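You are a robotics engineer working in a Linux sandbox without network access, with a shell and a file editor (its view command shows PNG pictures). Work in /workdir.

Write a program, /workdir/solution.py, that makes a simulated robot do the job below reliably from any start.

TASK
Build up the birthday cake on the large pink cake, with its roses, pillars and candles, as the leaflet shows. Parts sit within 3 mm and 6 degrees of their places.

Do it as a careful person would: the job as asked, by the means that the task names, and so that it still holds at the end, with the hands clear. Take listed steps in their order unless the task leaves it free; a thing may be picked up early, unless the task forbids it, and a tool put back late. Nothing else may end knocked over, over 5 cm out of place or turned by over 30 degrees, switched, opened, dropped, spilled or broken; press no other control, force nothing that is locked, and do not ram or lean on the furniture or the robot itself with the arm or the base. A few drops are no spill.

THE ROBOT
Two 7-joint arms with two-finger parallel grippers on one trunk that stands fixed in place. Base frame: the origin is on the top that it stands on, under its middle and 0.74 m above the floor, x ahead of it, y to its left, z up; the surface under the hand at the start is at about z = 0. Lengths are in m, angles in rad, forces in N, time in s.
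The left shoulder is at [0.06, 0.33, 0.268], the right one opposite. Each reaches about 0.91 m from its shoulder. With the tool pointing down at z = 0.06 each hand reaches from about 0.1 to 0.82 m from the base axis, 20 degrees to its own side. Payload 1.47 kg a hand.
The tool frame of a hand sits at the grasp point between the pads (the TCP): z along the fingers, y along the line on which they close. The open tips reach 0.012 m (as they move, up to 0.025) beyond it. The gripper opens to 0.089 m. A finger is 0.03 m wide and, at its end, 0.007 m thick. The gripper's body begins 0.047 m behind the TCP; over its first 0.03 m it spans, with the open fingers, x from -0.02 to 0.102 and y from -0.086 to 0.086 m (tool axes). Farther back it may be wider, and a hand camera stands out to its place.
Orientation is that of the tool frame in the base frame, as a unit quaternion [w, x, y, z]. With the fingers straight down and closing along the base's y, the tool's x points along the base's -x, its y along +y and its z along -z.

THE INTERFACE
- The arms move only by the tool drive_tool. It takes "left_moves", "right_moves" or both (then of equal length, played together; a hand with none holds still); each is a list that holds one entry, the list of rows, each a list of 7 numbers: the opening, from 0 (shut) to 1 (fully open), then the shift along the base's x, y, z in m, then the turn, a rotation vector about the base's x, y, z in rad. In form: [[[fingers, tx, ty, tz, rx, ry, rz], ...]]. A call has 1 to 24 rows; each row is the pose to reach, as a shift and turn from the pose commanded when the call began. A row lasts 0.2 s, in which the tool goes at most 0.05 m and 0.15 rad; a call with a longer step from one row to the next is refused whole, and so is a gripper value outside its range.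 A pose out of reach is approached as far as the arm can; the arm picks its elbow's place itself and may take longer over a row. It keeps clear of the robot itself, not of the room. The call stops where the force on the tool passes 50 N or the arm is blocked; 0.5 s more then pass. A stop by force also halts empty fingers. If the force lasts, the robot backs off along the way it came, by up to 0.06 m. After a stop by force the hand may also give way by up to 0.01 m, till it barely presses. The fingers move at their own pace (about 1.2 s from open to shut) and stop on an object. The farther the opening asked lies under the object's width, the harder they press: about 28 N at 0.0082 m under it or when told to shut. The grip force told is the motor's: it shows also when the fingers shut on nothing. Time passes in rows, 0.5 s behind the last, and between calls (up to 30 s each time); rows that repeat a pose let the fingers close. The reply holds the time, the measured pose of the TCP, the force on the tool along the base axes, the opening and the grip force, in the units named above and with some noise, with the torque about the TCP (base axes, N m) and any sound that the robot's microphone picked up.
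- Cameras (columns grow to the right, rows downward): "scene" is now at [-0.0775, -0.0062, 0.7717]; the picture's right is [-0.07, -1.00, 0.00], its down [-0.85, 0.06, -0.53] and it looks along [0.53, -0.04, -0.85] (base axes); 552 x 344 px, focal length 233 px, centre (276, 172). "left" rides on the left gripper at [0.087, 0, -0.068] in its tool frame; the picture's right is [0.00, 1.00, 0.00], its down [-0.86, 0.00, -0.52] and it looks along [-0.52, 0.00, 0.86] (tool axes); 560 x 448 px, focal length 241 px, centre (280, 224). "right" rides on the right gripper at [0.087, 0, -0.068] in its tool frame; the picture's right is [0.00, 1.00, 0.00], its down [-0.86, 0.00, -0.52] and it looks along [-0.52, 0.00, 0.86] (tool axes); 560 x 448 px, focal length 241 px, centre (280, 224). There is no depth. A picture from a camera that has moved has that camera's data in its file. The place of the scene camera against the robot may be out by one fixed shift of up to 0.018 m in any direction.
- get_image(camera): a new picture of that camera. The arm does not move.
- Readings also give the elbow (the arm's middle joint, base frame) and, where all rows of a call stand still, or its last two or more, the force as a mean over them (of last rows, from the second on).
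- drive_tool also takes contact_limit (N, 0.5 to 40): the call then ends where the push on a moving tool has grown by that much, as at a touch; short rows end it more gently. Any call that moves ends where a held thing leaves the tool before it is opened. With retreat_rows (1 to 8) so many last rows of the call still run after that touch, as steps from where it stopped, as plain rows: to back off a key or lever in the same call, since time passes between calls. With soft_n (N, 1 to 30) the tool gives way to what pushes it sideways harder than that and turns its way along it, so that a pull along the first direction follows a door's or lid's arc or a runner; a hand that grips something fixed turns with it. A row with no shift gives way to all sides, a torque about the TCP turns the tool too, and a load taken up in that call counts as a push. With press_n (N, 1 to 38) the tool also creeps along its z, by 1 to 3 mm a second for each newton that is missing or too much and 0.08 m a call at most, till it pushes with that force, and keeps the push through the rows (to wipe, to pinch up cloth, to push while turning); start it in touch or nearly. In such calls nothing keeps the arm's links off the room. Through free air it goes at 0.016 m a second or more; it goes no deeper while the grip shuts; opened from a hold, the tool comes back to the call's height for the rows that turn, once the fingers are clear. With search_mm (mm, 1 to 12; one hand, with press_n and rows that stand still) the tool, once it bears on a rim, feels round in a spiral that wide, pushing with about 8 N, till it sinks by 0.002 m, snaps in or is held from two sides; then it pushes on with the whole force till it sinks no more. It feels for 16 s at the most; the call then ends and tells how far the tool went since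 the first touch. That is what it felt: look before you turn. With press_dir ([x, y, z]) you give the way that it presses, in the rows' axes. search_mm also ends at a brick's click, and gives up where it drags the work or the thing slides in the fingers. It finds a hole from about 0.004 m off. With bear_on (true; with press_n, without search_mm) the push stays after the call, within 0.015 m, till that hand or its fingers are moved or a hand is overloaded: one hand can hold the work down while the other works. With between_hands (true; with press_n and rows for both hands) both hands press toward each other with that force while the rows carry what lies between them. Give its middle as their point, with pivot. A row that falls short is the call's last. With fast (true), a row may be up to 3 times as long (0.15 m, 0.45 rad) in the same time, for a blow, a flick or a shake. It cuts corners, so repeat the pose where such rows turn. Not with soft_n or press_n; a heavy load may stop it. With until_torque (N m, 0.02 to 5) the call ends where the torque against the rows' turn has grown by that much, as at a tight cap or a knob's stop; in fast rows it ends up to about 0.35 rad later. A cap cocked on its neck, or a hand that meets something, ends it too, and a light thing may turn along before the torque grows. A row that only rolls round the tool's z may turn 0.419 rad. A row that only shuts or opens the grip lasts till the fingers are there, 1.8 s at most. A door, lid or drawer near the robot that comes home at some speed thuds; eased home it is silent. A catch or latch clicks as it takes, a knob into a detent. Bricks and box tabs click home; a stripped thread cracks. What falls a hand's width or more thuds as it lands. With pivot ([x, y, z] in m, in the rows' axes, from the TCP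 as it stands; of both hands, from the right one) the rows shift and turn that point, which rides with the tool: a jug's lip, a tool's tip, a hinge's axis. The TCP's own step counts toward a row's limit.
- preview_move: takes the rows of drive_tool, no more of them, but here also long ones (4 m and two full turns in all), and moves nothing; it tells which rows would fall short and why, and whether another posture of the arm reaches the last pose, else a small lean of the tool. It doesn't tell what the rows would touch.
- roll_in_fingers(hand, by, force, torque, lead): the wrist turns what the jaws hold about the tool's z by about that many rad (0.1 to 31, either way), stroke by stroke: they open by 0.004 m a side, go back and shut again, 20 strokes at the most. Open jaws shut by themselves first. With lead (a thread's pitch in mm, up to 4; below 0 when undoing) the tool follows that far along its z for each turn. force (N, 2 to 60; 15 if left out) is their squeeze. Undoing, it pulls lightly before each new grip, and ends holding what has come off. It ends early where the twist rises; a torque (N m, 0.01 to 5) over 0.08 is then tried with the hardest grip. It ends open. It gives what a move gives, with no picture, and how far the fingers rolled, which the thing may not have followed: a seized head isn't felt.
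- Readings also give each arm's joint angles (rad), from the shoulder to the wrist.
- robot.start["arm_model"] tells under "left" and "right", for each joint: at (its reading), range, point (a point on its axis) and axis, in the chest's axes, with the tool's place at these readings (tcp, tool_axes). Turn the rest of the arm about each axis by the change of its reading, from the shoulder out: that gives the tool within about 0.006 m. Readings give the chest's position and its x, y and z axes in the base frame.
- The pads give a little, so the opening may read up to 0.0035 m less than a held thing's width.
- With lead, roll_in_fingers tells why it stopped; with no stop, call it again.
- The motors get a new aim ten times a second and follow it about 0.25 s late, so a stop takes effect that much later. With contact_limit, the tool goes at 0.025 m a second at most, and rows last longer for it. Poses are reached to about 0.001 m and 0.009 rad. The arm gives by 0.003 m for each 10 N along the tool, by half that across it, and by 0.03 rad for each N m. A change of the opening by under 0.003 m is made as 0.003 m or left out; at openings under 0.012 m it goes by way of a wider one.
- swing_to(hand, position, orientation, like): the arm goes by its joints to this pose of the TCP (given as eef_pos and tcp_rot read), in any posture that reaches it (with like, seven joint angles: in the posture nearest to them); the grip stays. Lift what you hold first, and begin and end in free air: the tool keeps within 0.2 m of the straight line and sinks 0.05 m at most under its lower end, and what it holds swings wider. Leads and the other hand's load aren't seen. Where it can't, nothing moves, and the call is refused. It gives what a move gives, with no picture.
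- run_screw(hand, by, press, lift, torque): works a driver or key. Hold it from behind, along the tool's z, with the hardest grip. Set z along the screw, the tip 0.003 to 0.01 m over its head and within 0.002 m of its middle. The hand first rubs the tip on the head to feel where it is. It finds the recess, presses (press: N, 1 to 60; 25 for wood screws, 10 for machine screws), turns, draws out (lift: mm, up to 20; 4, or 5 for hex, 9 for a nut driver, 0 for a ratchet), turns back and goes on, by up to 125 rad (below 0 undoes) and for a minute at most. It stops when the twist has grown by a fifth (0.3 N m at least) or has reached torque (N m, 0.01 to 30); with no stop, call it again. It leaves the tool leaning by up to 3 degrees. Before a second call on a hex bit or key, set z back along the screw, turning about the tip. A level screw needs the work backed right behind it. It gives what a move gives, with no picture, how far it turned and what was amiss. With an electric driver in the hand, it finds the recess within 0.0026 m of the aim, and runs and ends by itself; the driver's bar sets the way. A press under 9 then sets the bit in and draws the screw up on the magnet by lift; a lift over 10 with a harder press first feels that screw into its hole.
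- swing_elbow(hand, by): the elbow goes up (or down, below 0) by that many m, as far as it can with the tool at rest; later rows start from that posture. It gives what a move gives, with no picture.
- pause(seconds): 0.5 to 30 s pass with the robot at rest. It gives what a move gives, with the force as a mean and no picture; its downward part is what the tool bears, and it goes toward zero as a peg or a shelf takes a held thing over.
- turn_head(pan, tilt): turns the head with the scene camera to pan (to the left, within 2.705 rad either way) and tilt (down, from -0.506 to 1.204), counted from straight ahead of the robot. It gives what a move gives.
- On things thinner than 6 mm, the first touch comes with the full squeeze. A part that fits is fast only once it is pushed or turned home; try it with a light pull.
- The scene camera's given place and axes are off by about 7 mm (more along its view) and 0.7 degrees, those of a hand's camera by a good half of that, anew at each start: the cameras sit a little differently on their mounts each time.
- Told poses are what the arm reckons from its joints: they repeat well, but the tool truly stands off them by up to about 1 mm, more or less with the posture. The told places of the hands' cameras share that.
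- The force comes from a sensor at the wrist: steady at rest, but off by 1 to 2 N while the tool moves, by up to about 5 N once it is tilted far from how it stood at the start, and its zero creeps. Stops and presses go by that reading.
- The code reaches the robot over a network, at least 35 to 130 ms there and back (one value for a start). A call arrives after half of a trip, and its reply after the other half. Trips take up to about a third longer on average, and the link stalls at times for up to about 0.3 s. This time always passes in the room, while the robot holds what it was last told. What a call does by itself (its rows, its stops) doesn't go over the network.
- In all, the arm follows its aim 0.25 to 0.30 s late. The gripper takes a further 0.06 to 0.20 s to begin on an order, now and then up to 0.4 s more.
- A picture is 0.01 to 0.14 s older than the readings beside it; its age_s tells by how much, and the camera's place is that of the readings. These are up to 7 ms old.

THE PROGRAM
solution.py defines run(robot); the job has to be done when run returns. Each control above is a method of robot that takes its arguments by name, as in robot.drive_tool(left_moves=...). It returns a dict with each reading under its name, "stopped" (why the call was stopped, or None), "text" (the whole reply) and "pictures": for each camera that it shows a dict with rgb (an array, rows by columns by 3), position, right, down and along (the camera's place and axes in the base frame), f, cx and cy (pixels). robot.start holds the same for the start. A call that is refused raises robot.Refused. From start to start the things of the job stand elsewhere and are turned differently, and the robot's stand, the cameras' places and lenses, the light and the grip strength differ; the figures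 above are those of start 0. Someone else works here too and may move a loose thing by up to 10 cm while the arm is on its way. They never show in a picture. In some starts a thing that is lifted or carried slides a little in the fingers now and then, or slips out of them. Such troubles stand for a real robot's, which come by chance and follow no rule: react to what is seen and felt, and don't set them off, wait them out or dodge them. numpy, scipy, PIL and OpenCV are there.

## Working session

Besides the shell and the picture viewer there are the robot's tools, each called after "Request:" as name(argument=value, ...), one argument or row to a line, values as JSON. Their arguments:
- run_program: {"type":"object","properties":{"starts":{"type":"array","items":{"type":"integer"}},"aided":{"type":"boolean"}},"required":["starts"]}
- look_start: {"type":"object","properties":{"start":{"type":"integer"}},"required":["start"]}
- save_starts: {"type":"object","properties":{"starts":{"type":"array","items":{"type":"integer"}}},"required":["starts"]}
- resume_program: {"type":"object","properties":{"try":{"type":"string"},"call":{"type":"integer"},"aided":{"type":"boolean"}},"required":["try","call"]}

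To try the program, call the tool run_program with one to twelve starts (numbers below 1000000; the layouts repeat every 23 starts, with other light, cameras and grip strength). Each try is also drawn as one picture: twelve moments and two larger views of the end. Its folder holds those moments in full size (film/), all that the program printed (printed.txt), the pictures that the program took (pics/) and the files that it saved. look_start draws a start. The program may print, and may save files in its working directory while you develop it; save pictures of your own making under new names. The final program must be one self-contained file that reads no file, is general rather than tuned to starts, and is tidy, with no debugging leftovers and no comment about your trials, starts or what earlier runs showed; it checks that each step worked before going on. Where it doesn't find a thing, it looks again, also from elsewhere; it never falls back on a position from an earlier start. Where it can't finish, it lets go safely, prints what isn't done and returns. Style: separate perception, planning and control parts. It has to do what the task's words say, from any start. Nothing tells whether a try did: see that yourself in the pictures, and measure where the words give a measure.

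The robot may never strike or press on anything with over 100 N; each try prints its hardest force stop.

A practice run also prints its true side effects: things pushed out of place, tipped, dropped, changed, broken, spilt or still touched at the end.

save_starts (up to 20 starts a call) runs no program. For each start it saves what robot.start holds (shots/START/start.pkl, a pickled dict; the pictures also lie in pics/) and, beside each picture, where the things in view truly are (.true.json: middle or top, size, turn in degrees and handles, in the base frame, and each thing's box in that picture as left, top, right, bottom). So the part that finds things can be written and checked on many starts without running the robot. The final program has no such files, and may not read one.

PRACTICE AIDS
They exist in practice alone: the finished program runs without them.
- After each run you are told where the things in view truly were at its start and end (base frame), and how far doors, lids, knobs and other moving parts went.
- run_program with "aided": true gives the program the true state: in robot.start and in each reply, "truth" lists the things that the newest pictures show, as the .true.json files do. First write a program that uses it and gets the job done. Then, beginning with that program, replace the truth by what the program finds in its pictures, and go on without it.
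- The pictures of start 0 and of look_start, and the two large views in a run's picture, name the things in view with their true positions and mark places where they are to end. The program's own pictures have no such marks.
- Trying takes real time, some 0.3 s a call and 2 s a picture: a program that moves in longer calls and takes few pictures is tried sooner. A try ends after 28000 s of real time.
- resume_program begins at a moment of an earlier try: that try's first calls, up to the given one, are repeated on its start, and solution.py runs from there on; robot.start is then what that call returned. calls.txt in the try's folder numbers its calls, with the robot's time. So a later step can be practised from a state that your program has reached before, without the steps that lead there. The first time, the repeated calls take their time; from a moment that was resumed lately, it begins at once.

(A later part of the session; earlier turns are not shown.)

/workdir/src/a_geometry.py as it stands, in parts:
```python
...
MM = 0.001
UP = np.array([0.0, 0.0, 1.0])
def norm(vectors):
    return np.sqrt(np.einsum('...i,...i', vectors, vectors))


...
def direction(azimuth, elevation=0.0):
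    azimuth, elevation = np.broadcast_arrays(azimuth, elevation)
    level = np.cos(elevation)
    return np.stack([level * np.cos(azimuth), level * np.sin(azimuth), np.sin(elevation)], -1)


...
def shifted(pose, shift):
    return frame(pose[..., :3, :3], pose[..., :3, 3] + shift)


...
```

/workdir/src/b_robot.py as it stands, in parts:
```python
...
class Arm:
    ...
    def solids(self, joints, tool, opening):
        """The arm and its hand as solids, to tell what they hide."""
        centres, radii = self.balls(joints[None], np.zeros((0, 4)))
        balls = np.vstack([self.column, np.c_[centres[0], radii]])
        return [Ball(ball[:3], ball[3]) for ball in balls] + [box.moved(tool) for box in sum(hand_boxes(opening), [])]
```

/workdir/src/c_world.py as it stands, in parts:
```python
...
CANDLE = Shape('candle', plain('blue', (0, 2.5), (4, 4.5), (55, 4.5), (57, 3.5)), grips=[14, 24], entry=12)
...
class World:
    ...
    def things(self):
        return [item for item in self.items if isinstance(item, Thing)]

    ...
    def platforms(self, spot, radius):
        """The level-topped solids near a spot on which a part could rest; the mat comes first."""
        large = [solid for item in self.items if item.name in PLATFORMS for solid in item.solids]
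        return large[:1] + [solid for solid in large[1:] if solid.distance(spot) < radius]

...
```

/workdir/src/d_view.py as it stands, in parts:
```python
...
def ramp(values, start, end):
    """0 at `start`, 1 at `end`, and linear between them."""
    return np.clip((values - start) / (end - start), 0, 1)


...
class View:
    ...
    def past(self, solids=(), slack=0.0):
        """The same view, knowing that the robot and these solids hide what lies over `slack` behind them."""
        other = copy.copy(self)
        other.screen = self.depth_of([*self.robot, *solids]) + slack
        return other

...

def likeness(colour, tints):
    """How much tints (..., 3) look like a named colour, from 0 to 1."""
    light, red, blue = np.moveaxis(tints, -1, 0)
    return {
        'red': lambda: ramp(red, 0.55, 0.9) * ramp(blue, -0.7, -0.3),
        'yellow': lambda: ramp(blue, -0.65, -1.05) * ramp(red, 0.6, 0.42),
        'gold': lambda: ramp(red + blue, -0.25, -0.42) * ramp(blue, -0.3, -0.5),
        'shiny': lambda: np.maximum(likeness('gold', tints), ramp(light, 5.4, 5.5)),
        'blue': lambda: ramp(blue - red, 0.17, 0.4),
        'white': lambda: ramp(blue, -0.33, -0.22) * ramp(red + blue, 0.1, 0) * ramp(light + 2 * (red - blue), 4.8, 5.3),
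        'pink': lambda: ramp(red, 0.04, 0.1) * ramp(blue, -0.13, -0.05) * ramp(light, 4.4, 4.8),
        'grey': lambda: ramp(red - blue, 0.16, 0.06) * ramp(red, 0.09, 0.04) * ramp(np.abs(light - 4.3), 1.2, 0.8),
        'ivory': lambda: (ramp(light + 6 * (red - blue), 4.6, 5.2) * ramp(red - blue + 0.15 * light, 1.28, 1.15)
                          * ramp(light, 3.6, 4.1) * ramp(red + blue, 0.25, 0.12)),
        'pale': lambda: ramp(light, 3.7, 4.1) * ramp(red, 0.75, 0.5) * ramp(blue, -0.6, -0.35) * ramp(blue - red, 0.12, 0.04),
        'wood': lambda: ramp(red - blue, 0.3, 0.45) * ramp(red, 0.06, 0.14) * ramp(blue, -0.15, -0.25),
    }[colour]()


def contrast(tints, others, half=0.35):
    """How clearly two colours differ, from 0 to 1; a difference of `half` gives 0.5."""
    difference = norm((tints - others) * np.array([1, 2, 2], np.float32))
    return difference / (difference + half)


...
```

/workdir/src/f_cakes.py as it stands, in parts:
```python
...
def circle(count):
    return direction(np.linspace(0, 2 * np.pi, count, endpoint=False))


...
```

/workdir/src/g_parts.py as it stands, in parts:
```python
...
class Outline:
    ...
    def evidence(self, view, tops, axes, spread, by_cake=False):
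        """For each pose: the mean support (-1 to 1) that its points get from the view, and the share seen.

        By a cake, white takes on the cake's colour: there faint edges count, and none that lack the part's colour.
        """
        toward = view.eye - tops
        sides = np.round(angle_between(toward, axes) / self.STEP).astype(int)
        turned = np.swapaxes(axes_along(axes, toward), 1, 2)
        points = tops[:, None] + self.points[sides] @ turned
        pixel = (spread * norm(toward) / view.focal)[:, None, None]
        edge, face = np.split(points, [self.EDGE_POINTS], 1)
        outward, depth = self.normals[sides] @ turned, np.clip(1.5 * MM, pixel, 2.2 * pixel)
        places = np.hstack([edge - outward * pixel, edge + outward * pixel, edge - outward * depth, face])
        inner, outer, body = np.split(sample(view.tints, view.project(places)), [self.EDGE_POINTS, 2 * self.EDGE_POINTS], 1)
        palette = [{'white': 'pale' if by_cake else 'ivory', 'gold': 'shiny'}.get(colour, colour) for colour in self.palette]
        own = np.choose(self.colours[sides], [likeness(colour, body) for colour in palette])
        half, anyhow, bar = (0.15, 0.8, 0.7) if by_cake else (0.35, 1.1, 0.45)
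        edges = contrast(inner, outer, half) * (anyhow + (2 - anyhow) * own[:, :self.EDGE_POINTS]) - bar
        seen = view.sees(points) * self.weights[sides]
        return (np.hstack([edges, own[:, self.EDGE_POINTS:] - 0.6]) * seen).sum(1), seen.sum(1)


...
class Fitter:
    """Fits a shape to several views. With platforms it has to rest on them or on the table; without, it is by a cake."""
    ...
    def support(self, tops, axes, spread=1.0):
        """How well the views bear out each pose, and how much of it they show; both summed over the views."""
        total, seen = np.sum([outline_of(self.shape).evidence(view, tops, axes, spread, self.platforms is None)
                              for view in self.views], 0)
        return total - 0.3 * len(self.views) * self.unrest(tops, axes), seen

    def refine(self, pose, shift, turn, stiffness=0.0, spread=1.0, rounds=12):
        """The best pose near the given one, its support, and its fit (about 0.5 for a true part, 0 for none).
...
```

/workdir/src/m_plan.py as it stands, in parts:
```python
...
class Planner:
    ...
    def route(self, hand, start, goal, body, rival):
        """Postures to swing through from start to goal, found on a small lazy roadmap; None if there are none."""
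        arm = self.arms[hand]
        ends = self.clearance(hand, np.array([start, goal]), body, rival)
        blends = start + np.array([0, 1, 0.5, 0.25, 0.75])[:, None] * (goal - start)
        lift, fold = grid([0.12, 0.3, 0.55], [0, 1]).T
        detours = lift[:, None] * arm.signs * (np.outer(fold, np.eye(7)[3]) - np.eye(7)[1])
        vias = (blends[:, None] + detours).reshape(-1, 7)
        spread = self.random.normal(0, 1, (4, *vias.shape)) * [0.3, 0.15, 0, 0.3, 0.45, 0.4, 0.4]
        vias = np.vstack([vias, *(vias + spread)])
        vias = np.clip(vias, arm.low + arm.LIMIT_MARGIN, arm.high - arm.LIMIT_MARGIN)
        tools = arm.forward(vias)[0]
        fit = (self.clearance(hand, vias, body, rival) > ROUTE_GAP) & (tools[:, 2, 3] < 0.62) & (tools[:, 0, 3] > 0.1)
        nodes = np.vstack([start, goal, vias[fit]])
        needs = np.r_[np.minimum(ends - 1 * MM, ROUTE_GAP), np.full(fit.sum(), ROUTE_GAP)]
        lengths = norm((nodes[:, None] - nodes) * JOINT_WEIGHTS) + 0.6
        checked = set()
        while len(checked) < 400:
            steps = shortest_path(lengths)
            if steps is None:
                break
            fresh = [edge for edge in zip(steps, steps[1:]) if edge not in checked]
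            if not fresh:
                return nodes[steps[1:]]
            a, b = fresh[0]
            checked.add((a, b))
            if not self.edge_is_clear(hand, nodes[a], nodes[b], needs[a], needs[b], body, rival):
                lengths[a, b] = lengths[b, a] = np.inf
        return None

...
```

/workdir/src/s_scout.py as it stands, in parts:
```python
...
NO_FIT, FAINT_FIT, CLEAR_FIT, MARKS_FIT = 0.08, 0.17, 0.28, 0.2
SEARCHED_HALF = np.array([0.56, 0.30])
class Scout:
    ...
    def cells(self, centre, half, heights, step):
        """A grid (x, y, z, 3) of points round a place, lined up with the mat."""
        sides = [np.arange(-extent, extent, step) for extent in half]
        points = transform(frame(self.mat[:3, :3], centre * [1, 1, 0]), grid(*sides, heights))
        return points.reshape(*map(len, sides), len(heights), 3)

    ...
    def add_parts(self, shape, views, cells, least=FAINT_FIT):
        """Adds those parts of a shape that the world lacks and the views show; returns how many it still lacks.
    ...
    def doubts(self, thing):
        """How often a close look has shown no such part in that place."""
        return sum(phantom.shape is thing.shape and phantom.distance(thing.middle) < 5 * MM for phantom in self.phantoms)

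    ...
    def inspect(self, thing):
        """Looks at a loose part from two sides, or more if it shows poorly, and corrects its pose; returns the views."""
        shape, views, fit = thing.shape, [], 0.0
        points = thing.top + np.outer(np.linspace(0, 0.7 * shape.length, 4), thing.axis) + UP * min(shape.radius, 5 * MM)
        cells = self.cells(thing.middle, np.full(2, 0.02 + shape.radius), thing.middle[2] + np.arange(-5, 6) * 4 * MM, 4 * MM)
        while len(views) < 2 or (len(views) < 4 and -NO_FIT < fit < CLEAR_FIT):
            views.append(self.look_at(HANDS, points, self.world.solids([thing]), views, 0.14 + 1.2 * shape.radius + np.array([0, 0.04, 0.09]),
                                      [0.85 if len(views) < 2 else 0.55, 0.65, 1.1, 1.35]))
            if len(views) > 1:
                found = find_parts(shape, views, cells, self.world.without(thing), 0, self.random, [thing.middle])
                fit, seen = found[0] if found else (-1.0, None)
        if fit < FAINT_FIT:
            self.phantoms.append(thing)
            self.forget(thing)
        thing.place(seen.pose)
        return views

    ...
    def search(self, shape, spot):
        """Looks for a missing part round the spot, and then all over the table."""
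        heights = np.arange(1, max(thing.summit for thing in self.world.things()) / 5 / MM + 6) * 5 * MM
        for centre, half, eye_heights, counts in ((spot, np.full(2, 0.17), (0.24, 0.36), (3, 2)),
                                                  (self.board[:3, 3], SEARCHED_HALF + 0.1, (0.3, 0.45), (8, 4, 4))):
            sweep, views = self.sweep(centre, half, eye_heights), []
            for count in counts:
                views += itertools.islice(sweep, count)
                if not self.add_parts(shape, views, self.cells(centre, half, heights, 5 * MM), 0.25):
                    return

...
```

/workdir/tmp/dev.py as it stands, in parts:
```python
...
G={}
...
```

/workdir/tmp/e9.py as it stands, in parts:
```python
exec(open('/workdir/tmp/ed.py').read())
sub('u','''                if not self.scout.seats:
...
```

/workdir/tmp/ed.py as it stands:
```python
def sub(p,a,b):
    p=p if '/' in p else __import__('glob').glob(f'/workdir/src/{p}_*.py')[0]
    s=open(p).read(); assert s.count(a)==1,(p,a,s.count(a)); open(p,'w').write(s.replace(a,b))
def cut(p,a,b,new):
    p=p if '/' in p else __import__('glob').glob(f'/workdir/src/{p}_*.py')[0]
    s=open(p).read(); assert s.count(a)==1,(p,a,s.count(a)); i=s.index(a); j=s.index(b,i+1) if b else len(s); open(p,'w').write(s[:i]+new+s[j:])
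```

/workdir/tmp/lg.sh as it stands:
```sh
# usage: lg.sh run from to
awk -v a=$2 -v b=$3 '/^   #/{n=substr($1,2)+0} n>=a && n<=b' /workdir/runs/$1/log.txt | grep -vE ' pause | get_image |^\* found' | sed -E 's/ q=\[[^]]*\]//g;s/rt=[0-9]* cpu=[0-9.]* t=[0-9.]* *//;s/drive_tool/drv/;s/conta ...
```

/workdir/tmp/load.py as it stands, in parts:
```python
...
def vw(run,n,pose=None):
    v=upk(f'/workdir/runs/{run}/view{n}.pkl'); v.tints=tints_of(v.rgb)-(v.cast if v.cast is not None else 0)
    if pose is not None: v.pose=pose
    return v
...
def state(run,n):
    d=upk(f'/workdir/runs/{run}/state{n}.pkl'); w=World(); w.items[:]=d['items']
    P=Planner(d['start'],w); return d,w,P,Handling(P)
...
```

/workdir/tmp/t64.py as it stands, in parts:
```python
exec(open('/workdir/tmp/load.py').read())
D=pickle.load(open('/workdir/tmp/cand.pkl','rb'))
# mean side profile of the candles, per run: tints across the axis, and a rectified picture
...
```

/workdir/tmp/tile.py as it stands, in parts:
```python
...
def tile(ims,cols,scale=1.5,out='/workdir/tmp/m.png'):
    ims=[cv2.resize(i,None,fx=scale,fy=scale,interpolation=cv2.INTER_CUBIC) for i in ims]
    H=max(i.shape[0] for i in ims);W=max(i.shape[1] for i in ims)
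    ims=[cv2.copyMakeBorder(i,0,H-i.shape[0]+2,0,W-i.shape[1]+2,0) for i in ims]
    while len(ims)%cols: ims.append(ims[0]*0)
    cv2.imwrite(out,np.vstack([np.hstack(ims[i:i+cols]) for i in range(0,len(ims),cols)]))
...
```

View /workdir/tmp/m.png

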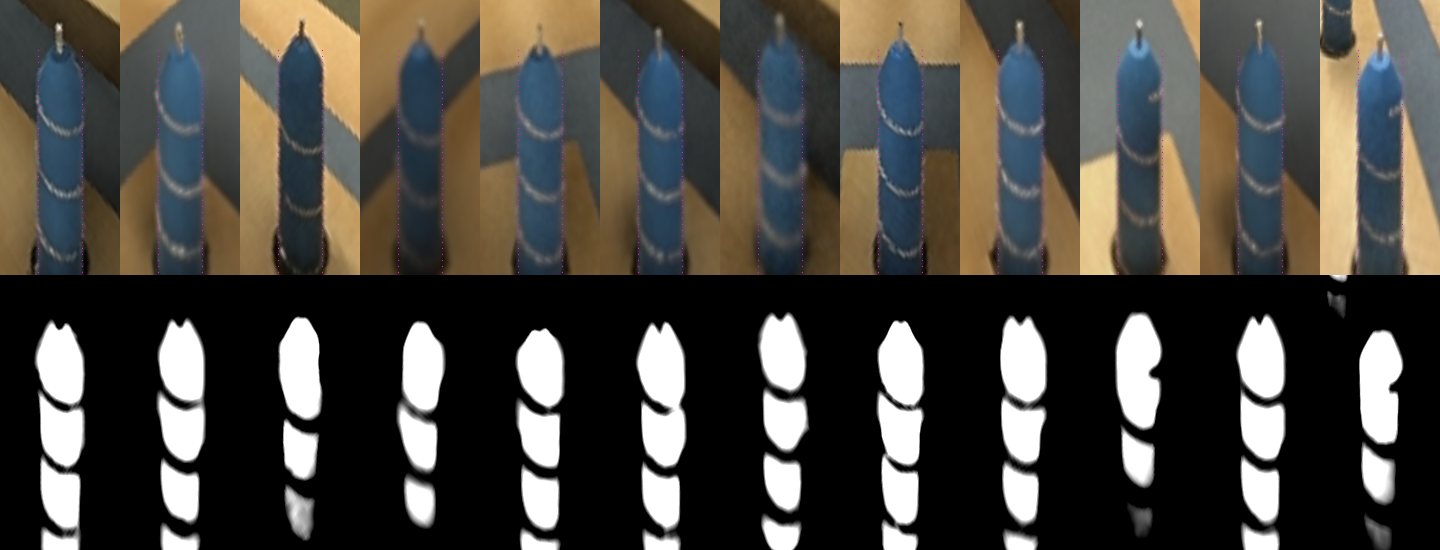

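```bash
cd /workdir && cat > tmp/t65.py <<'EOF'
exec(open('/workdir/tmp/load.py').read())
D=pickle.load(open('/workdir/tmp/cand.pkl','rb'))
src=open('/workdir/src/g_parts.py').read(); dv=open('/workdir/src/d_view.py').read()
C=[]
for run,ns,pose,fit,st in D[::2]+D[24:27]:
    d,w,P,H=state(run,st)
    t=min([t for t in w.things() if t.shape is CANDLE],key=lambda t:norm(t.top-pose[:3,3]))
    C.append(([vw(run,n).past(w.solids([t])) for n in ns],pose,w.platforms(t.middle,.08)))
R=np.random.default_rng(0)
for ramp_,par in (('0.17, 0.4','(0.35, 1.1, 0.45)'),('0.12, 0.3','(0.35, 1.1, 0.45)'),('0.12, 0.3','(0.15, 0.8, 0.7)'),('0.12, 0.3','(0.2, 1.0, 0.5)'),('0.12, 0.3','(0.2, 1.1, 0.45)'),('0.1, 0.25','(0.2, 1.0, 0.5)')):
    exec(dv[dv.index('def likeness'):dv.index('def contrast')].replace('ramp(blue - red, 0.17, 0.4)',f'ramp(blue - red, {ramp_})'))
    exec(src.replace('else (0.35, 1.1, 0.45)','else '+par))
    F=[];E=[];G=[];O=[]
    for V,pose,pl in C:
        f=Fitter(CANDLE,V,R,pl); p,s,fit=f.refine(pose,1.5*MM,0); F.append(fit); E.append((p-pose)[:3,3]*1000)
        G.append(max(f.refine(shifted(pose,direction(a)*0.025),3*MM,0)[2] for a in (0,2,4)))
        tot,seen=f.support(p[:3,3]+3*MM*circle(6),np.tile(-UP,(6,1))); O.append((tot/(seen+.25*len(V)**.5)).mean())
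    print(ramp_,par,'fit min/med %.2f %.2f'%(min(F),np.median(F)),'3mm off med %.2f'%np.median(O),'false max/med %.2f %.2f'%(max(G),np.median(G)),'shift',np.round(np.mean(E,0),2),np.round(np.std(E,0),2))
EOF
OMP_NUM_THREADS=1 python tmp/t65.py
```

```text
0.17, 0.4 (0.35, 1.1, 0.45) fit min/med 0.19 0.34 3mm off med 0.01 false max/med 0.43 0.33 shift [0.04 0.   0.04] [0.16 0.01 0.21]
0.12, 0.3 (0.35, 1.1, 0.45) fit min/med 0.24 0.39 3mm off med 0.03 false max/med 0.48 0.36 shift [ 0.06 -0.08  0.08] [0.17 0.13 0.38]
0.12, 0.3 (0.15, 0.8, 0.7) fit min/med 0.21 0.35 3mm off med -0.02 false max/med 0.47 0.35 shift [ 0.01 -0.09  0.01] [0.21 0.1  0.26]
0.12, 0.3 (0.2, 1.0, 0.5) fit min/med 0.32 0.46 3mm off med 0.09 false max/med 0.56 0.46 shift [ 0.07 -0.08  0.07] [0.22 0.1  0.26]
0.12, 0.3 (0.2, 1.1, 0.45) fit min/med 0.36 0.50 3mm off med 0.13 false max/med 0.60 0.49 shift [ 0.07 -0.08  0.14] [0.22 0.1  0.4 ]
0.1, 0.25 (0.2, 1.0, 0.5) fit min/med 0.35 0.48 3mm off med 0.10 false max/med 0.58 0.47 shift [ 0.06 -0.12  0.15] [0.26 0.22 0.45]
```

```bash
cd /workdir && cp -r src tmp/src_bak4 && python - <<'EOF'
exec(open('/workdir/tmp/ed.py').read())
sub('d',"ramp(blue - red, 0.17, 0.4)","ramp(blue - red, 0.12, 0.3)")
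sub('g',"""        By a cake, white takes on the cake's colour: there faint edges count, and none that lack the part's colour.
""","""        By a cake, white takes on the cake's colour: there faint edges count, and none that lack the part's colour.
        Blue stands out little from the grey mat, so its edges may be fainter too.
""")
sub('g',"(0.15, 0.8, 0.7) if by_cake else (0.35, 1.1, 0.45)","(0.15, 0.8, 0.7) if by_cake else (0.2, 1.0, 0.5) if 'blue' in palette else (0.35, 1.1, 0.45)")
sub('s',"""        if fit < FAINT_FIT:
            self.phantoms.append(thing)""","""        if fit < (NO_FIT if self.doubts(thing) else FAINT_FIT):
            self.phantoms.append(thing)""")
sub('s','''"""Looks for a missing part round the spot, and then all over the table."""''','''"""Looks for a missing part round the spot, and then all over the table, where in the end a faint trace will do."""''')
sub('s',"""        for centre, half, eye_heights, counts in ((spot, np.full(2, 0.17), (0.24, 0.36), (3, 2)),
                                                  (self.board[:3, 3], SEARCHED_HALF + 0.1, (0.3, 0.45), (8, 4, 4))):
            sweep, views = self.sweep(centre, half, eye_heights), []
            for count in counts:
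                views += itertools.islice(sweep, count)
                if not self.add_parts(shape, views, self.cells(centre, half, heights, 5 * MM), 0.25):
""","""        near = spot, np.full(2, 0.17), (0.24, 0.36), [(3, 0.25), (2, 0.25)]
        far = self.board[:3, 3], SEARCHED_HALF + 0.1, (0.3, 0.45), [(8, 0.25), (4, FAINT_FIT), (4, 0.0)]
        for centre, half, eye_heights, rounds in (near, far):
            sweep, views = self.sweep(centre, half, eye_heights), []
            for count, least in rounds:
                views += itertools.islice(sweep, count)
                if not self.add_parts(shape, views, self.cells(centre, half, heights, 5 * MM), least):
""")
EOF
bash tmp/lg.sh 022_start23 500 520 230; echo; bash tmp/lg.sh 022_start34 316 345 230
```

```text
* motion [ 1. 0. -0.2] 0.4 fit 0.57
* locate small cake at [ 0.457 -0.015 0.169] err [ 0.3 0.7 -0.9] tilt 0/0
* NOTE SMALL
== STATE 501 holder 4 t=782.7 rt=1932
* inspect holder at [0.577 0.069 0.026] err [ 2.1 0.8 -0.8] tilt 11/0
 #502 sw left p=[0.5791, 0.1702, 0.0632] F=[0.0, 0.0, 0.6] w=0.086
 #505 sw right p=[0.5219, 0.0286, 0.3173] F=[1.0, 0.0, 1.6] w=0.0716
 #506 sw right p=[0.588, 0.0788, 0.1415] F=[0.7, 0.6, 1.5] w=0.0716
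* -> at [0.575 0.068 0.027] err [0.3 0.1 0. ] tilt 0/0 [504, 508]
* plan holder l b0 t0 w31 c0.3 > l b0 t0 w25 c1.3
 #509 drv left n=1 d=[0. 0. 0.] p=[0.579, 0.1699, 0.0635] F=[-0.23, 0.12, 0.61] w=0.0308
 #510 sw right p=[0.4751, -0.1537, 0.4198] F=[0.1, 0.3, 0.4] w=0.0716
 #511 sw left p=[0.5858, 0.0429, 0.0758] F=[0.4, 0.0, 0.9] w=0.0308 STOPPED stopped (left hand): the force on the tool passed its limit at 50 N (the readings are from after the stop); the commanded pose is now the measured one {'s
!! TROUBLE Setback the left arm was stopped: stopped (left hand): the force on the tool passed its limit at 50 N (the readings are from after the stop); the commanded pose is now the measured one
== STATE 511 holder 4 t=800.6 rt=1959
* inspect holder at [0.216 0.33 0.027] err [-0.1 1.2 -0. ] tilt 0/0
 #512 sw left p=[0.2818, 0.3833, 0.0999] F=[0.4, -0.3, -0.2] w=0.0308 {'stops so far': '1, the hardest at 50 N'}
* MOVED separator plate [ 0.457 -0.015 0.148] [ 0.456 -0.018 0.148] 0 None
 #515 sw left p=[0.2433, 0.3271, 0.1016] F=[0.2, 0.2, 0.5] w=0.0308 {'stops so far': '1, the hardest at 50 N'}
* -> at [0.216 0.329 0.027] err [-0.1 0.5 -0. ] tilt 0/0 [514, 517]
* plan holder l b30 t30 w31 c0.7 > l b30 t30 w25 c1.8
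 #518 drv left n=1 d=[0. 0. 0.] p=[0.2434, 0.3271, 0.1017] F=[0.02, 0.14, 0.49] w=0.0308 {'stops so far': '1, the hardest at 50 N'}
 #519 sw left p=[0.2462, 0.3326, 0.1063] F=[0.1, -0.2, 0.1] w=0.0308 {'stops so far': '1, the hardest at 50 N'}

* check at [0.328 0.222 0.012] err [-1.2 -0.1 0.8] tilt 90/91 316
 #317 drv left n=3 d=[ -2.4 -16.5 -28.3] p=[0.3308, 0.2478, 0.0505] F=[-0.3, 0.1, 0.6] w=0.0237
 #318 drv cl=4.0 left n=8 d=[ -0.9 -11.4 -19.5] p=[0.3301, 0.2356, 0.0307] F=[0.07, 0.19, 0.5] w=0.0237
 #319 drv left n=1 d=[0. 0. 0.] p=[0.3302, 0.2357, 0.0312] F=[-0.09, 0.21, 1.8] w=0.0176
 #320 drv cl=14.0 left n=3 d=[ 0. 0. 15.] p=[0.33, 0.2359, 0.0457] F=[-0.1, 0.2, 0.3] w=0.0176
 #321 drv left n=3 d=[-0.1 0.5 30.3] p=[0.3307, 0.2359, 0.0765] F=[0.0, 0.2, 0.2] w=0.0176
 #323 sw right p=[0.4747, -0.1547, 0.25] F=[0.3, 0.6, -0.2] w=0.0317
 #324 sw left p=[0.4509, 0.3348, 0.1182] F=[1.0, 0.4, 1.1] w=0.0 STOPPED stopped (left hand): the held thing left the tool; the commanded pose is now the measured one
!! TROUBLE Setback the left arm was stopped: stopped (left hand): the held thing left the tool; the commanded pose is now the measured one
!! TROUBLE Lost a pillar is missing
 #326 sw left p=[0.4552, 0.3175, 0.2455] F=[0.3, 0.0, 0.5] w=0.0
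 #329 sw left p=[0.3487, 0.3252, 0.246] F=[0.4, -0.1, 0.7] w=0.0
 #332 sw left p=[0.427, 0.4925, 0.2223] F=[0.1, -0.3, 0.9] w=0.0
== STATE 334 pillar 3 t=514.7 rt=1386
* inspect pillar at [ 0.504 -0.171 0.022] err [-4.6 -0.6 0.8] tilt 90/91
 #335 sw right p=[0.5017, -0.1633, 0.105] F=[-0.1, 0.6, -0.3] w=0.0317
 #338 sw right p=[0.496, -0.1578, 0.1051] F=[0.3, 0.4, -0.4] w=0.0317
* -> at [ 0.509 -0.171 0.022] err [-0.4 -1.4 0.8] tilt 90/91 [337, 340]
* plan pillar l b40 t50 w24 c3.4 > l b40 t40 w32 c4.5
 #341 drv left n=1 d=[0. 0. 0.] p=[0.4275, 0.4916, 0.2224] F=[-0.01, -0.29, 0.93] w=0.024
 #342 sw right p=[0.5009, -0.24, 0.3299] F=[0.3, 0.6, 0.0] w=0.0317
 #343 sw left p=[0.5287, -0.1212, 0.0769] F=[-0.2, 0.3, 0.2] w=0.024
* check at [ 0.509 -0.17 0.022] err [-0.3 -0.5 0.5] tilt 90/91 345
```

```bash
cd /workdir && cat src/r_motion.py src/m_plan.py
```

```text
# ======================================================================================
# Control: moving the arms
# ======================================================================================

MOST_ROWS = 24


class Setback(Exception):
    """A step did not work out; the job may try it another way."""


class NoWay(Setback):
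    """An arm cannot get where it is wanted."""


class Lost(Setback):
    """A thing of the shape is not at the spot where it was expected."""

    def __init__(self, shape, spot):
        super().__init__(f'a {shape.name} is missing')
        self.shape, self.spot = shape, spot


class Arms:
    """Moves the two arms and keeps their latest readings."""

    def __init__(self, robot, planner):
        self.robot, self.planner, self.reading = robot, planner, robot.start
        self.rested = False
        self.asked = {hand: WIDEST for hand in HANDS}
        self.load = {hand: np.zeros((0, 4)) for hand in HANDS}
        self.mounts = {hand: MOUNT for hand in HANDS}
        self.casts = {hand: np.zeros(3, np.float32) for hand in HANDS}

    def pose(self, hand):
        turn = Rotation.from_quat(np.roll(self.reading[hand + '_tcp_rot'], -1))
        return frame(turn.as_matrix(), self.reading[hand + '_eef_pos'])

    def joints(self, hand):
        return np.array(self.reading[hand + '_joint angles'])

    def opening(self, hand):
        return float(self.reading[hand + '_opening'])

    def force(self, hand):
        return np.array(self.reading.get(hand + '_mean force', self.reading[hand + '_force']))

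    def body(self, hand):
        """The hand and what it holds, as balls in the tool frame."""
        return np.vstack([hand_balls(self.opening(hand)), self.load[hand]])

    def occupied(self, hand):
        return self.planner.occupied(hand, self.joints(hand), self.body(hand))

    def picture(self, hand):
        """A picture from a hand, or from the head for None, once the arms have come to rest."""
        if not self.rested:
            self.rest()
        camera = hand or 'scene'
        view = View(self.robot.get_image(camera=camera)['pictures'][camera], hand)
        if hand:
            view.tool = frame(view.pose[:3, :3] @ MOUNT[:3, :3].T, self.pose(hand)[:3, 3])
            view.pose = view.tool @ self.mounts[hand]
            view.tints -= self.casts[hand]
        for side in HANDS:
            view.robot += self.planner.arms[side].solids(self.joints(side), self.pose(side), self.opening(side))
        return view

    def rest(self):
        self.reading, self.rested = self.robot.pause(seconds=0.5), True

    def drive(self, paths, **options):
        """Takes each hand through its poses, one to a row; tells whether it was stopped on the way."""
        moves = {}
        for hand, poses in paths.items():
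            now = self.pose(hand)
            turns = rotation_vector(poses[:, :3, :3] @ now[:3, :3].T)
            grip = np.full(len(poses), self.asked[hand] / WIDEST)
            moves[hand + '_moves'] = [np.c_[grip, poses[:, :3, 3] - now[:3, 3], turns].tolist()]
        try:
            self.reading, self.rested = self.robot.drive_tool(**moves, **options), False
        except self.robot.Refused as refusal:
            raise NoWay(f'a move was refused: {refusal}') from refusal
        return bool(self.reading['stopped'])

    def was_false_alarm(self):
        """Whether the last move was stopped only because fingers that pinch nothing lost touch with something."""
        return 'left the tool' in (self.reading['stopped'] or '') and not any(len(load) for load in self.load.values())

    def slide(self, hand, goal, pace=25 * MM, rests=0, **options):
        return self.slide_all({hand: goal}, pace, rests, **options)

    def slide_all(self, goals, pace, rests=0, **options):
        """Moves each tool along a straight line and keeps it there for some rows; tells whether it was stopped."""
        for _ in range(3):
            rows = min(max(steps_between(self.pose(hand), goal, pace, 0.1) for hand, goal in goals.items()), MOST_ROWS - rests)
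            shares = np.minimum(np.arange(1, rows + rests + 1) / rows, 1)
            stopped = self.drive({hand: blend(self.pose(hand), goal, shares) for hand, goal in goals.items()}, **options)
            if not self.was_false_alarm():
                break
        return stopped

    def bear(self, start, goal, pace, **options):
        """Moves both hands as one, so that what they bear goes gently from one pose to another; tells of a stop."""
        calls = steps_between(start, goal, pace * (MOST_ROWS - 1), 0.5)
        for begin, end in itertools.pairwise(blend(start, goal, np.linspace(0, 1, calls + 1))):
            rows = np.clip(steps_between(begin, end, pace, 0.025), 3, MOST_ROWS - 1)
            speeds = np.r_[np.minimum(np.minimum(np.arange(rows), np.arange(rows)[::-1]) + 1, 3), 0]
            motions = blend(begin, end, np.cumsum(speeds) / speeds.sum()) @ inverse(begin)
            if self.drive({hand: motions @ self.pose(hand) for hand in HANDS}, **options):
                return True
        return False

    def grip(self, hand, opening):
        """Drives the fingers to an opening and returns the one that they reach."""
        self.asked[hand] = opening
        self.drive({hand: self.pose(hand)[None]})
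        return self.opening(hand)

    def press(self, hand, height, most):
        """Pushes the tool down to a height, making up for the arm's give, with about `most` newtons at most.

        It ends unloaded, and returns by how much it stayed above that height.
        """
        idle, give = self.force(hand)[2], 0.0
        for _ in range(4):
            spare = most - (self.force(hand)[2] - idle)
            goal = shifted(self.pose(hand), UP * (height - self.pose(hand)[2, 3]))
            stopped = self.slide(hand, goal, 1.5 * MM, 2, contact_limit=float(np.clip(spare, 3, 30)))
            short = self.pose(hand)[2, 3] - height
            give = 0.0 if stopped else give + short
            if stopped or short < 0.4 * MM or self.force(hand)[2] - idle > most - 2:
                break
        if give > 0.5 * MM:
            self.slide(hand, shifted(self.pose(hand), UP * min(give, 5 * MM)))
        return short

    def swing(self, hand, joints, pose=None, splits=3):
        """Goes straight through the joints' space, in halves where the tool would stray too far."""
        now = self.joints(hand)
        if pose is None:
            pose = self.planner.arms[hand].forward(joints[None])[0][0]
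        if not splits or self.planner.is_direct(hand, now, joints):
            turn = np.roll(Rotation.from_matrix(pose[:3, :3]).as_quat(), 1)
            self.rested = False
            try:
                self.reading = self.robot.swing_to(hand=hand, position=pose[:3, 3].tolist(),
                                                   orientation=turn.tolist(), like=joints.tolist())
            except self.robot.Refused as refusal:
                if not splits:
                    raise NoWay(f'the {hand} arm cannot swing there: {refusal}') from refusal
            else:
                if not self.reading['stopped']:
                    return
                if not (splits and self.was_false_alarm()):
                    raise Setback(f'the {hand} arm was stopped: {self.reading["stopped"]}')
                now = self.joints(hand)
        self.swing(hand, (now + joints) / 2, None, splits - 1)
        self.swing(hand, joints, pose, splits - 1)

    def go(self, hand, pose, track, may_shift_other=True):
        """Takes the hand to a pose in free air, moving the other arm aside if it is in the way.

        `track` is the posture for that pose, or several that the hand is about to take, ending with that one.
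        A wrist that is bent back gets a wide berth: short of room, the robot would swing its elbow out instead.
        """
        body, other, track = self.body(hand), OTHER[hand], np.atleast_2d(track)
        berth = np.array([0, 0, 0, 0.08 * (track[-1, 5] < BENT_BACK)])
        rival, now, joints, route = self.occupied(other) + berth, self.joints(hand), track[-1], None
        if self.planner.apart(*self.planner.arms[hand].balls(track, body), rival).min() > ROUTE_GAP:
            route = self.planner.route(hand, now, joints, body, rival)
        if route is None and may_shift_other and (alone := self.planner.route(hand, now, joints, body, None)) is not None:
            way = np.vstack([track, *(np.linspace(a, b, 4) for a, b in zip([now, *alone], alone))])
            self.step_aside(other, self.planner.occupied(hand, way, body) + berth)
            route = self.planner.route(hand, now, joints, body, self.occupied(other))
        if route is None:
            raise NoWay(f'no free way for the {hand} arm')
        for via in route[:-1]:
            self.swing(hand, via)
        self.swing(hand, joints, pose)

    def step_aside(self, hand, keep_off=np.zeros((0, 4))):
        """Parks the hand, fingers down, well away from the given balls."""
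        arm = self.planner.arms[hand]
        outward = np.sign(arm.shoulder[1])
        swivel, span, height, yaw = grid(np.arange(-0.4, 1.3, 0.2), [0.25, 0.35, 0.45], [0.25, 0.33, 0.42], [-1, 0, 1]).T
        places = arm.shoulder * [1, 1, 0] + direction(outward * swivel) * span[:, None] + height[:, None] * UP
        poses = upright(places, outward * swivel + yaw)
        for berth in (0.07, 0.03, 0.0):
            found = self.planner.choose(hand, poses, np.zeros(len(poses)), self.joints(hand), self.body(hand),
                                        keep_off + [0, 0, 0, berth])
            if found:
                break
        self.go_to_any(found, may_shift_other=False)

    def park(self):
        """Takes both hands up and away from the work, as far as there is a way."""
        for hand in sorted(HANDS, key=lambda hand: -self.pose(hand)[2, 3]):
            with contextlib.suppress(NoWay):
                self.step_aside(hand, self.occupied(OTHER[hand]))

    def go_to_any(self, options, may_shift_other=True):
        """Goes to the cheapest of the options (cost, hand, pose, joints) that has a free way; returns its hand."""
        for _, hand, pose, joints in sorted(options, key=lambda option: option[0]):
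            try:
                self.go(hand, pose, joints, may_shift_other)
                return hand
            except NoWay:
                continue
        raise NoWay('no free way for an arm')


# ======================================================================================
# Planning: postures, routes and viewpoints
# ======================================================================================

JOINT_WEIGHTS = np.array([1.0, 1.0, 1.0, 1.0, 0.7, 0.7, 0.4])
ROUTE_GAP = 12 * MM
BENT_BACK = -0.9


def camera_poses(mount, target, eyes, dips=(0.1, 0.4), rolls=12):
    """Tool poses (eyes, dips, rolls) that show the target from the eyes, `dip` above the picture's middle."""
    sight = axes_along(target - eyes)[:, None, None]
    spin = about(2, np.linspace(0, 2 * np.pi, rolls, endpoint=False))
    axes = sight @ spin @ about(0, -np.array(dips))[:, None]
    return frame(axes, eyes[:, None, None]) @ inverse(mount)


def strain(joints):
    """A cost for postures that lie near the wrist's limits or its singularity."""
    return (2 * np.maximum(np.abs(joints[..., [4, 6]]) - 1.9, 0).sum(-1)
            + 3 * np.maximum(0.45 - np.abs(joints[..., 5]), 0) + 2 * np.maximum(BENT_BACK - joints[..., 5], 0))


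class Planner:
    """Finds postures and routes that keep the arms clear of the world and of each other."""

    def __init__(self, start, world):
        self.arms = {hand: Arm(start, hand) for hand in HANDS}
        self.world = world
        self.random = np.random.default_rng(0)

    def clearance(self, hand, joints, body, rival=None, ignore=()):
        """The least gap for each posture (n, 7); `body` and `rival` are the hand's and the other arm's balls."""
        centres, radii = self.arms[hand].balls(joints, body)
        gaps = self.world.clearance(centres, radii, ignore)
        first_of_hand = len(Arm.BALL_RADII)
        own = self.apart(centres[:, first_of_hand:], radii[first_of_hand:], self.arms[hand].column)
        column = self.arms[OTHER[hand]].column
        other = self.apart(centres, radii, column if rival is None else np.vstack([column, rival]))
        return np.minimum(gaps, np.minimum(own, other))

    @staticmethod
    def apart(centres, radii, rival):
        """The least gap between each set of balls and the rival's; small balls are thinned out."""
        mine = (radii > 10 * MM) | (np.arange(len(radii)) % 3 == 0)
        rival = rival[(rival[:, 3] > 10 * MM) | (np.arange(len(rival)) % 3 == 0)]
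        centres = centres[:, mine]
        squares = norm(centres)[..., None] ** 2 - 2 * centres @ rival[:, :3].T + norm(rival[:, :3]) ** 2
        return (np.sqrt(np.maximum(squares, 0)) - radii[mine, None] - rival[:, 3]).min((1, 2))

    def occupied(self, hand, joints, body):
        """The balls (x, y, z, radius) of the arm in each of the postures, as one list."""
        centres, radii = self.arms[hand].balls(np.atleast_2d(joints), body)
        return np.c_[centres.reshape(-1, 3), np.tile(radii, len(centres))]

    def tracks(self, hand, paths):
        """For paths of poses (n, k, 4, 4): which can be followed, and with what joints (m, k, 7)."""
        joints, usable = self.arms[hand].postures(paths)
        joints, usable = np.swapaxes(joints, 1, 2), usable.all(1)
        usable &= np.abs(np.diff(joints, axis=2)).max((2, 3), initial=0) < 0.7
        return np.nonzero(usable)[0], joints[usable]

    def choose(self, hand, poses, costs, now, body, rival=None, count=4):
        """A few cheap and unlike poses that can be taken with a gap all round, as (cost, hand, pose, joints)."""
        index, joints = self.tracks(hand, poses[:, None])
        easy = joints[:, 0, 5] > BENT_BACK
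        index, joints, found = index[easy], joints[easy, 0], []
        costs = costs[index] + 0.25 * norm((joints - now) * JOINT_WEIGHTS) + strain(joints)
        costs += 1.5 * self.crowding(hand, poses[index])
        order = np.argsort(costs)[:1500]
        for batch in np.split(order, range(60, len(order), 60)) if len(order) else ():
            for i in batch[self.clearance(hand, joints[batch], body, rival) >= ROUTE_GAP + 5 * MM]:
                if all(np.abs(joints[i] - option[3]).max() > 0.5 for option in found):
                    barred = self.clearance(hand, np.linspace(now, joints[i], 8), body, rival).min() < -0.03
                    found.append((costs[i] + barred, hand, poses[index[i]], joints[i]))
            if len(found) >= count:
                break
        return sorted(found, key=lambda option: option[0])[:2 * count]

    def crowding(self, hand, tools):
        """How near the wrist comes to the other arm's shoulder, from 0 to 1."""
        wrists = tools[:, :3, 3] - 0.15 * tools[:, :3, 2]
        return ramp(norm((wrists - self.arms[OTHER[hand]].shoulder)[:, :2]), 0.5, 0.25)

    def viewpoints(self, hand, mount, points, blockers, earlier, ranges, elevations, now, body, rival):
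        """Views of the points past the blockers, from another side than the earlier eyes; as `choose` gives them."""
        target = points.mean(0)
        azimuth, elevation, span = grid(np.arange(24) * np.pi / 12, elevations, ranges).T
        ways = direction(azimuth, elevation)
        eyes = target + ways * span[:, None]
        near = [solid for solid in blockers if solid.distance(target) < max(ranges)]
        hidden = np.mean([np.min([solid.hit(point, unit(eyes - point)) for solid in near], 0) < span for point in points], 0)
        costs = 8 * hidden + 10 * (span - ranges[0]) + np.abs(elevation - elevations[0])
        for eye in earlier:
            costs += 3 * ramp(np.abs(ways @ unit(eye - target)), 0.3, 1) ** 2
        poses = camera_poses(mount, target, eyes, (0.15, 0.45))
        costs = np.broadcast_to(costs[:, None, None], poses.shape[:3])
        return self.choose(hand, poses.reshape(-1, 4, 4), costs.ravel(), now, body, rival)

    def route(self, hand, start, goal, body, rival):
        """Postures to swing through from start to goal, found on a small lazy roadmap; None if there are none."""
        arm = self.arms[hand]
        ends = self.clearance(hand, np.array([start, goal]), body, rival)
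        blends = start + np.array([0, 1, 0.5, 0.25, 0.75])[:, None] * (goal - start)
        lift, fold = grid([0.12, 0.3, 0.55], [0, 1]).T
        detours = lift[:, None] * arm.signs * (np.outer(fold, np.eye(7)[3]) - np.eye(7)[1])
        vias = (blends[:, None] + detours).reshape(-1, 7)
        spread = self.random.normal(0, 1, (4, *vias.shape)) * [0.3, 0.15, 0, 0.3, 0.45, 0.4, 0.4]
        vias = np.vstack([vias, *(vias + spread)])
        vias = np.clip(vias, arm.low + arm.LIMIT_MARGIN, arm.high - arm.LIMIT_MARGIN)
        tools = arm.forward(vias)[0]
        fit = (self.clearance(hand, vias, body, rival) > ROUTE_GAP) & (tools[:, 2, 3] < 0.62) & (tools[:, 0, 3] > 0.1)
        nodes = np.vstack([start, goal, vias[fit]])
        needs = np.r_[np.minimum(ends - 1 * MM, ROUTE_GAP), np.full(fit.sum(), ROUTE_GAP)]
        lengths = norm((nodes[:, None] - nodes) * JOINT_WEIGHTS) + 0.6
        checked = set()
        while len(checked) < 400:
            steps = shortest_path(lengths)
            if steps is None:
                break
            fresh = [edge for edge in zip(steps, steps[1:]) if edge not in checked]
            if not fresh:
                return nodes[steps[1:]]
            a, b = fresh[0]
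            checked.add((a, b))
            if not self.edge_is_clear(hand, nodes[a], nodes[b], needs[a], needs[b], body, rival):
                lengths[a, b] = lengths[b, a] = np.inf
        return None

    def edge_is_clear(self, hand, a, b, need_a, need_b, body, rival):
        """Whether the straight way between two postures keeps its gap; near the ends theirs will do."""
        sweep = np.abs(b - a) @ [0.6, 0.6, 0.4, 0.5, 0.25, 0.25, 0.11]
        share = np.linspace(0, 1, 3 + int(sweep / 0.02))
        need = np.minimum(ROUTE_GAP, np.minimum(need_a + 0.05 * sweep * share, need_b + 0.05 * sweep * (1 - share)))
        return all((self.clearance(hand, a + share[some, None] * (b - a), body, rival) >= need[some]).all()
                   for some in (np.s_[1::5], np.s_[:]))

    def is_direct(self, hand, a, b):
        """Whether the tool keeps as near the straight line between two postures as one swing has to."""
        tools = self.arms[hand].forward(np.linspace(a, b, 12))[0][:, :3, 3]
        stray = norm(tools - np.linspace(tools[0], tools[-1], 12)).max()
        return stray < 0.15 and tools[:, 2].min() > min(tools[0, 2], tools[-1, 2]) - 0.035


class Coverage:
    """Picks views, one after the other, that show a patch of the table from several sides."""

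    def __init__(self, planner, mounts, points, heights, blockers=()):
        self.planner, self.points, self.blockers = planner, points, blockers
        self.seen = []
        self.options = {}
        middle = points.mean(0)
        for hand in HANDS:
            targets = points[planner.random.integers(len(points), size=110)]
            eyes = targets + planner.random.normal(0, 0.07, targets.shape)
            eyes[:, 2] = planner.random.uniform(*heights, len(eyes))
            poses = np.concatenate([camera_poses(mounts[hand], target + (middle - target) * 0.15, eye[None], [0.3], 10)
                                    for target, eye in zip(targets, eyes)]).reshape(-1, 4, 4)
            places = poses[:, :3, 3]
            roomy = (places[:, 0] > 0.15) & (norm((places - planner.arms[OTHER[hand]].shoulder)[:, :2]) > 0.32)
            poses = poses[roomy & planner.arms[hand].postures(poses)[1].any(-1)]
            self.options[hand] = poses, *self.sight(poses @ mounts[hand])

    def sight(self, cameras):
        """How well each camera shows each point past the fingers, and along which ray."""
        rays = self.points - cameras[:, None, :3, 3]
        local, distance, rays = rays @ cameras[:, :3, :3], norm(rays), unit(rays)
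        across, down = np.moveaxis(local[..., :2] / np.maximum(local[..., 2:], 1e-3), -1, 0)
        shown = (down > -0.82) & (((np.abs(across) < 1.05) & (down < 0.14)) | ((np.abs(across) < 0.28) & (down < 0.6)))
        for solid in self.blockers:
            for row, camera, ray, reach in zip(shown, cameras, rays, distance):
                row &= solid.hit(camera[:3, 3], ray) > reach
        return shown * np.minimum(0.38 / distance, 1) ** 2 * ramp(-rays[..., 2], 0.4, 0.7), rays

    def note(self, camera):
        self.seen.append([x[0] for x in self.sight(camera[None])])

    def next_views(self, hand, now, body):
        """The best views for this hand, as Planner.choose gives them."""
        poses, gain, rays = self.options[hand]
        for earlier, earlier_rays in self.seen:
            alike = ramp(np.einsum('nmi,mi->nm', rays, earlier_rays), 0.85, 0.98)
            gain = gain * (1 - np.sqrt(earlier) * (0.45 + 0.5 * alike))
        far = np.maximum(norm(poses[:, :3, 3] - self.planner.arms[OTHER[hand]].shoulder), 0.1)
        near = norm(poses[:, :3, 3] - self.planner.arms[hand].shoulder)
        return self.planner.choose(hand, poses, near / far * 0.5 - 5 * np.log(gain.mean(1) + 1e-4), now, body)


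def shortest_path(lengths):
    """The nodes of the shortest way from node 0 to node 1, or None."""
    cost, before = lengths[0].copy(), np.zeros(len(lengths), int)
    for _ in range(3):
        through = cost[:, None] + lengths
        better = through.min(0) < cost
        before[better], cost[better] = through.argmin(0)[better], through.min(0)[better]
    steps = [1]
    while steps[-1] != 0:
        steps.append(int(before[steps[-1]]))
    return steps[::-1] if np.isfinite(cost[1]) else None
```

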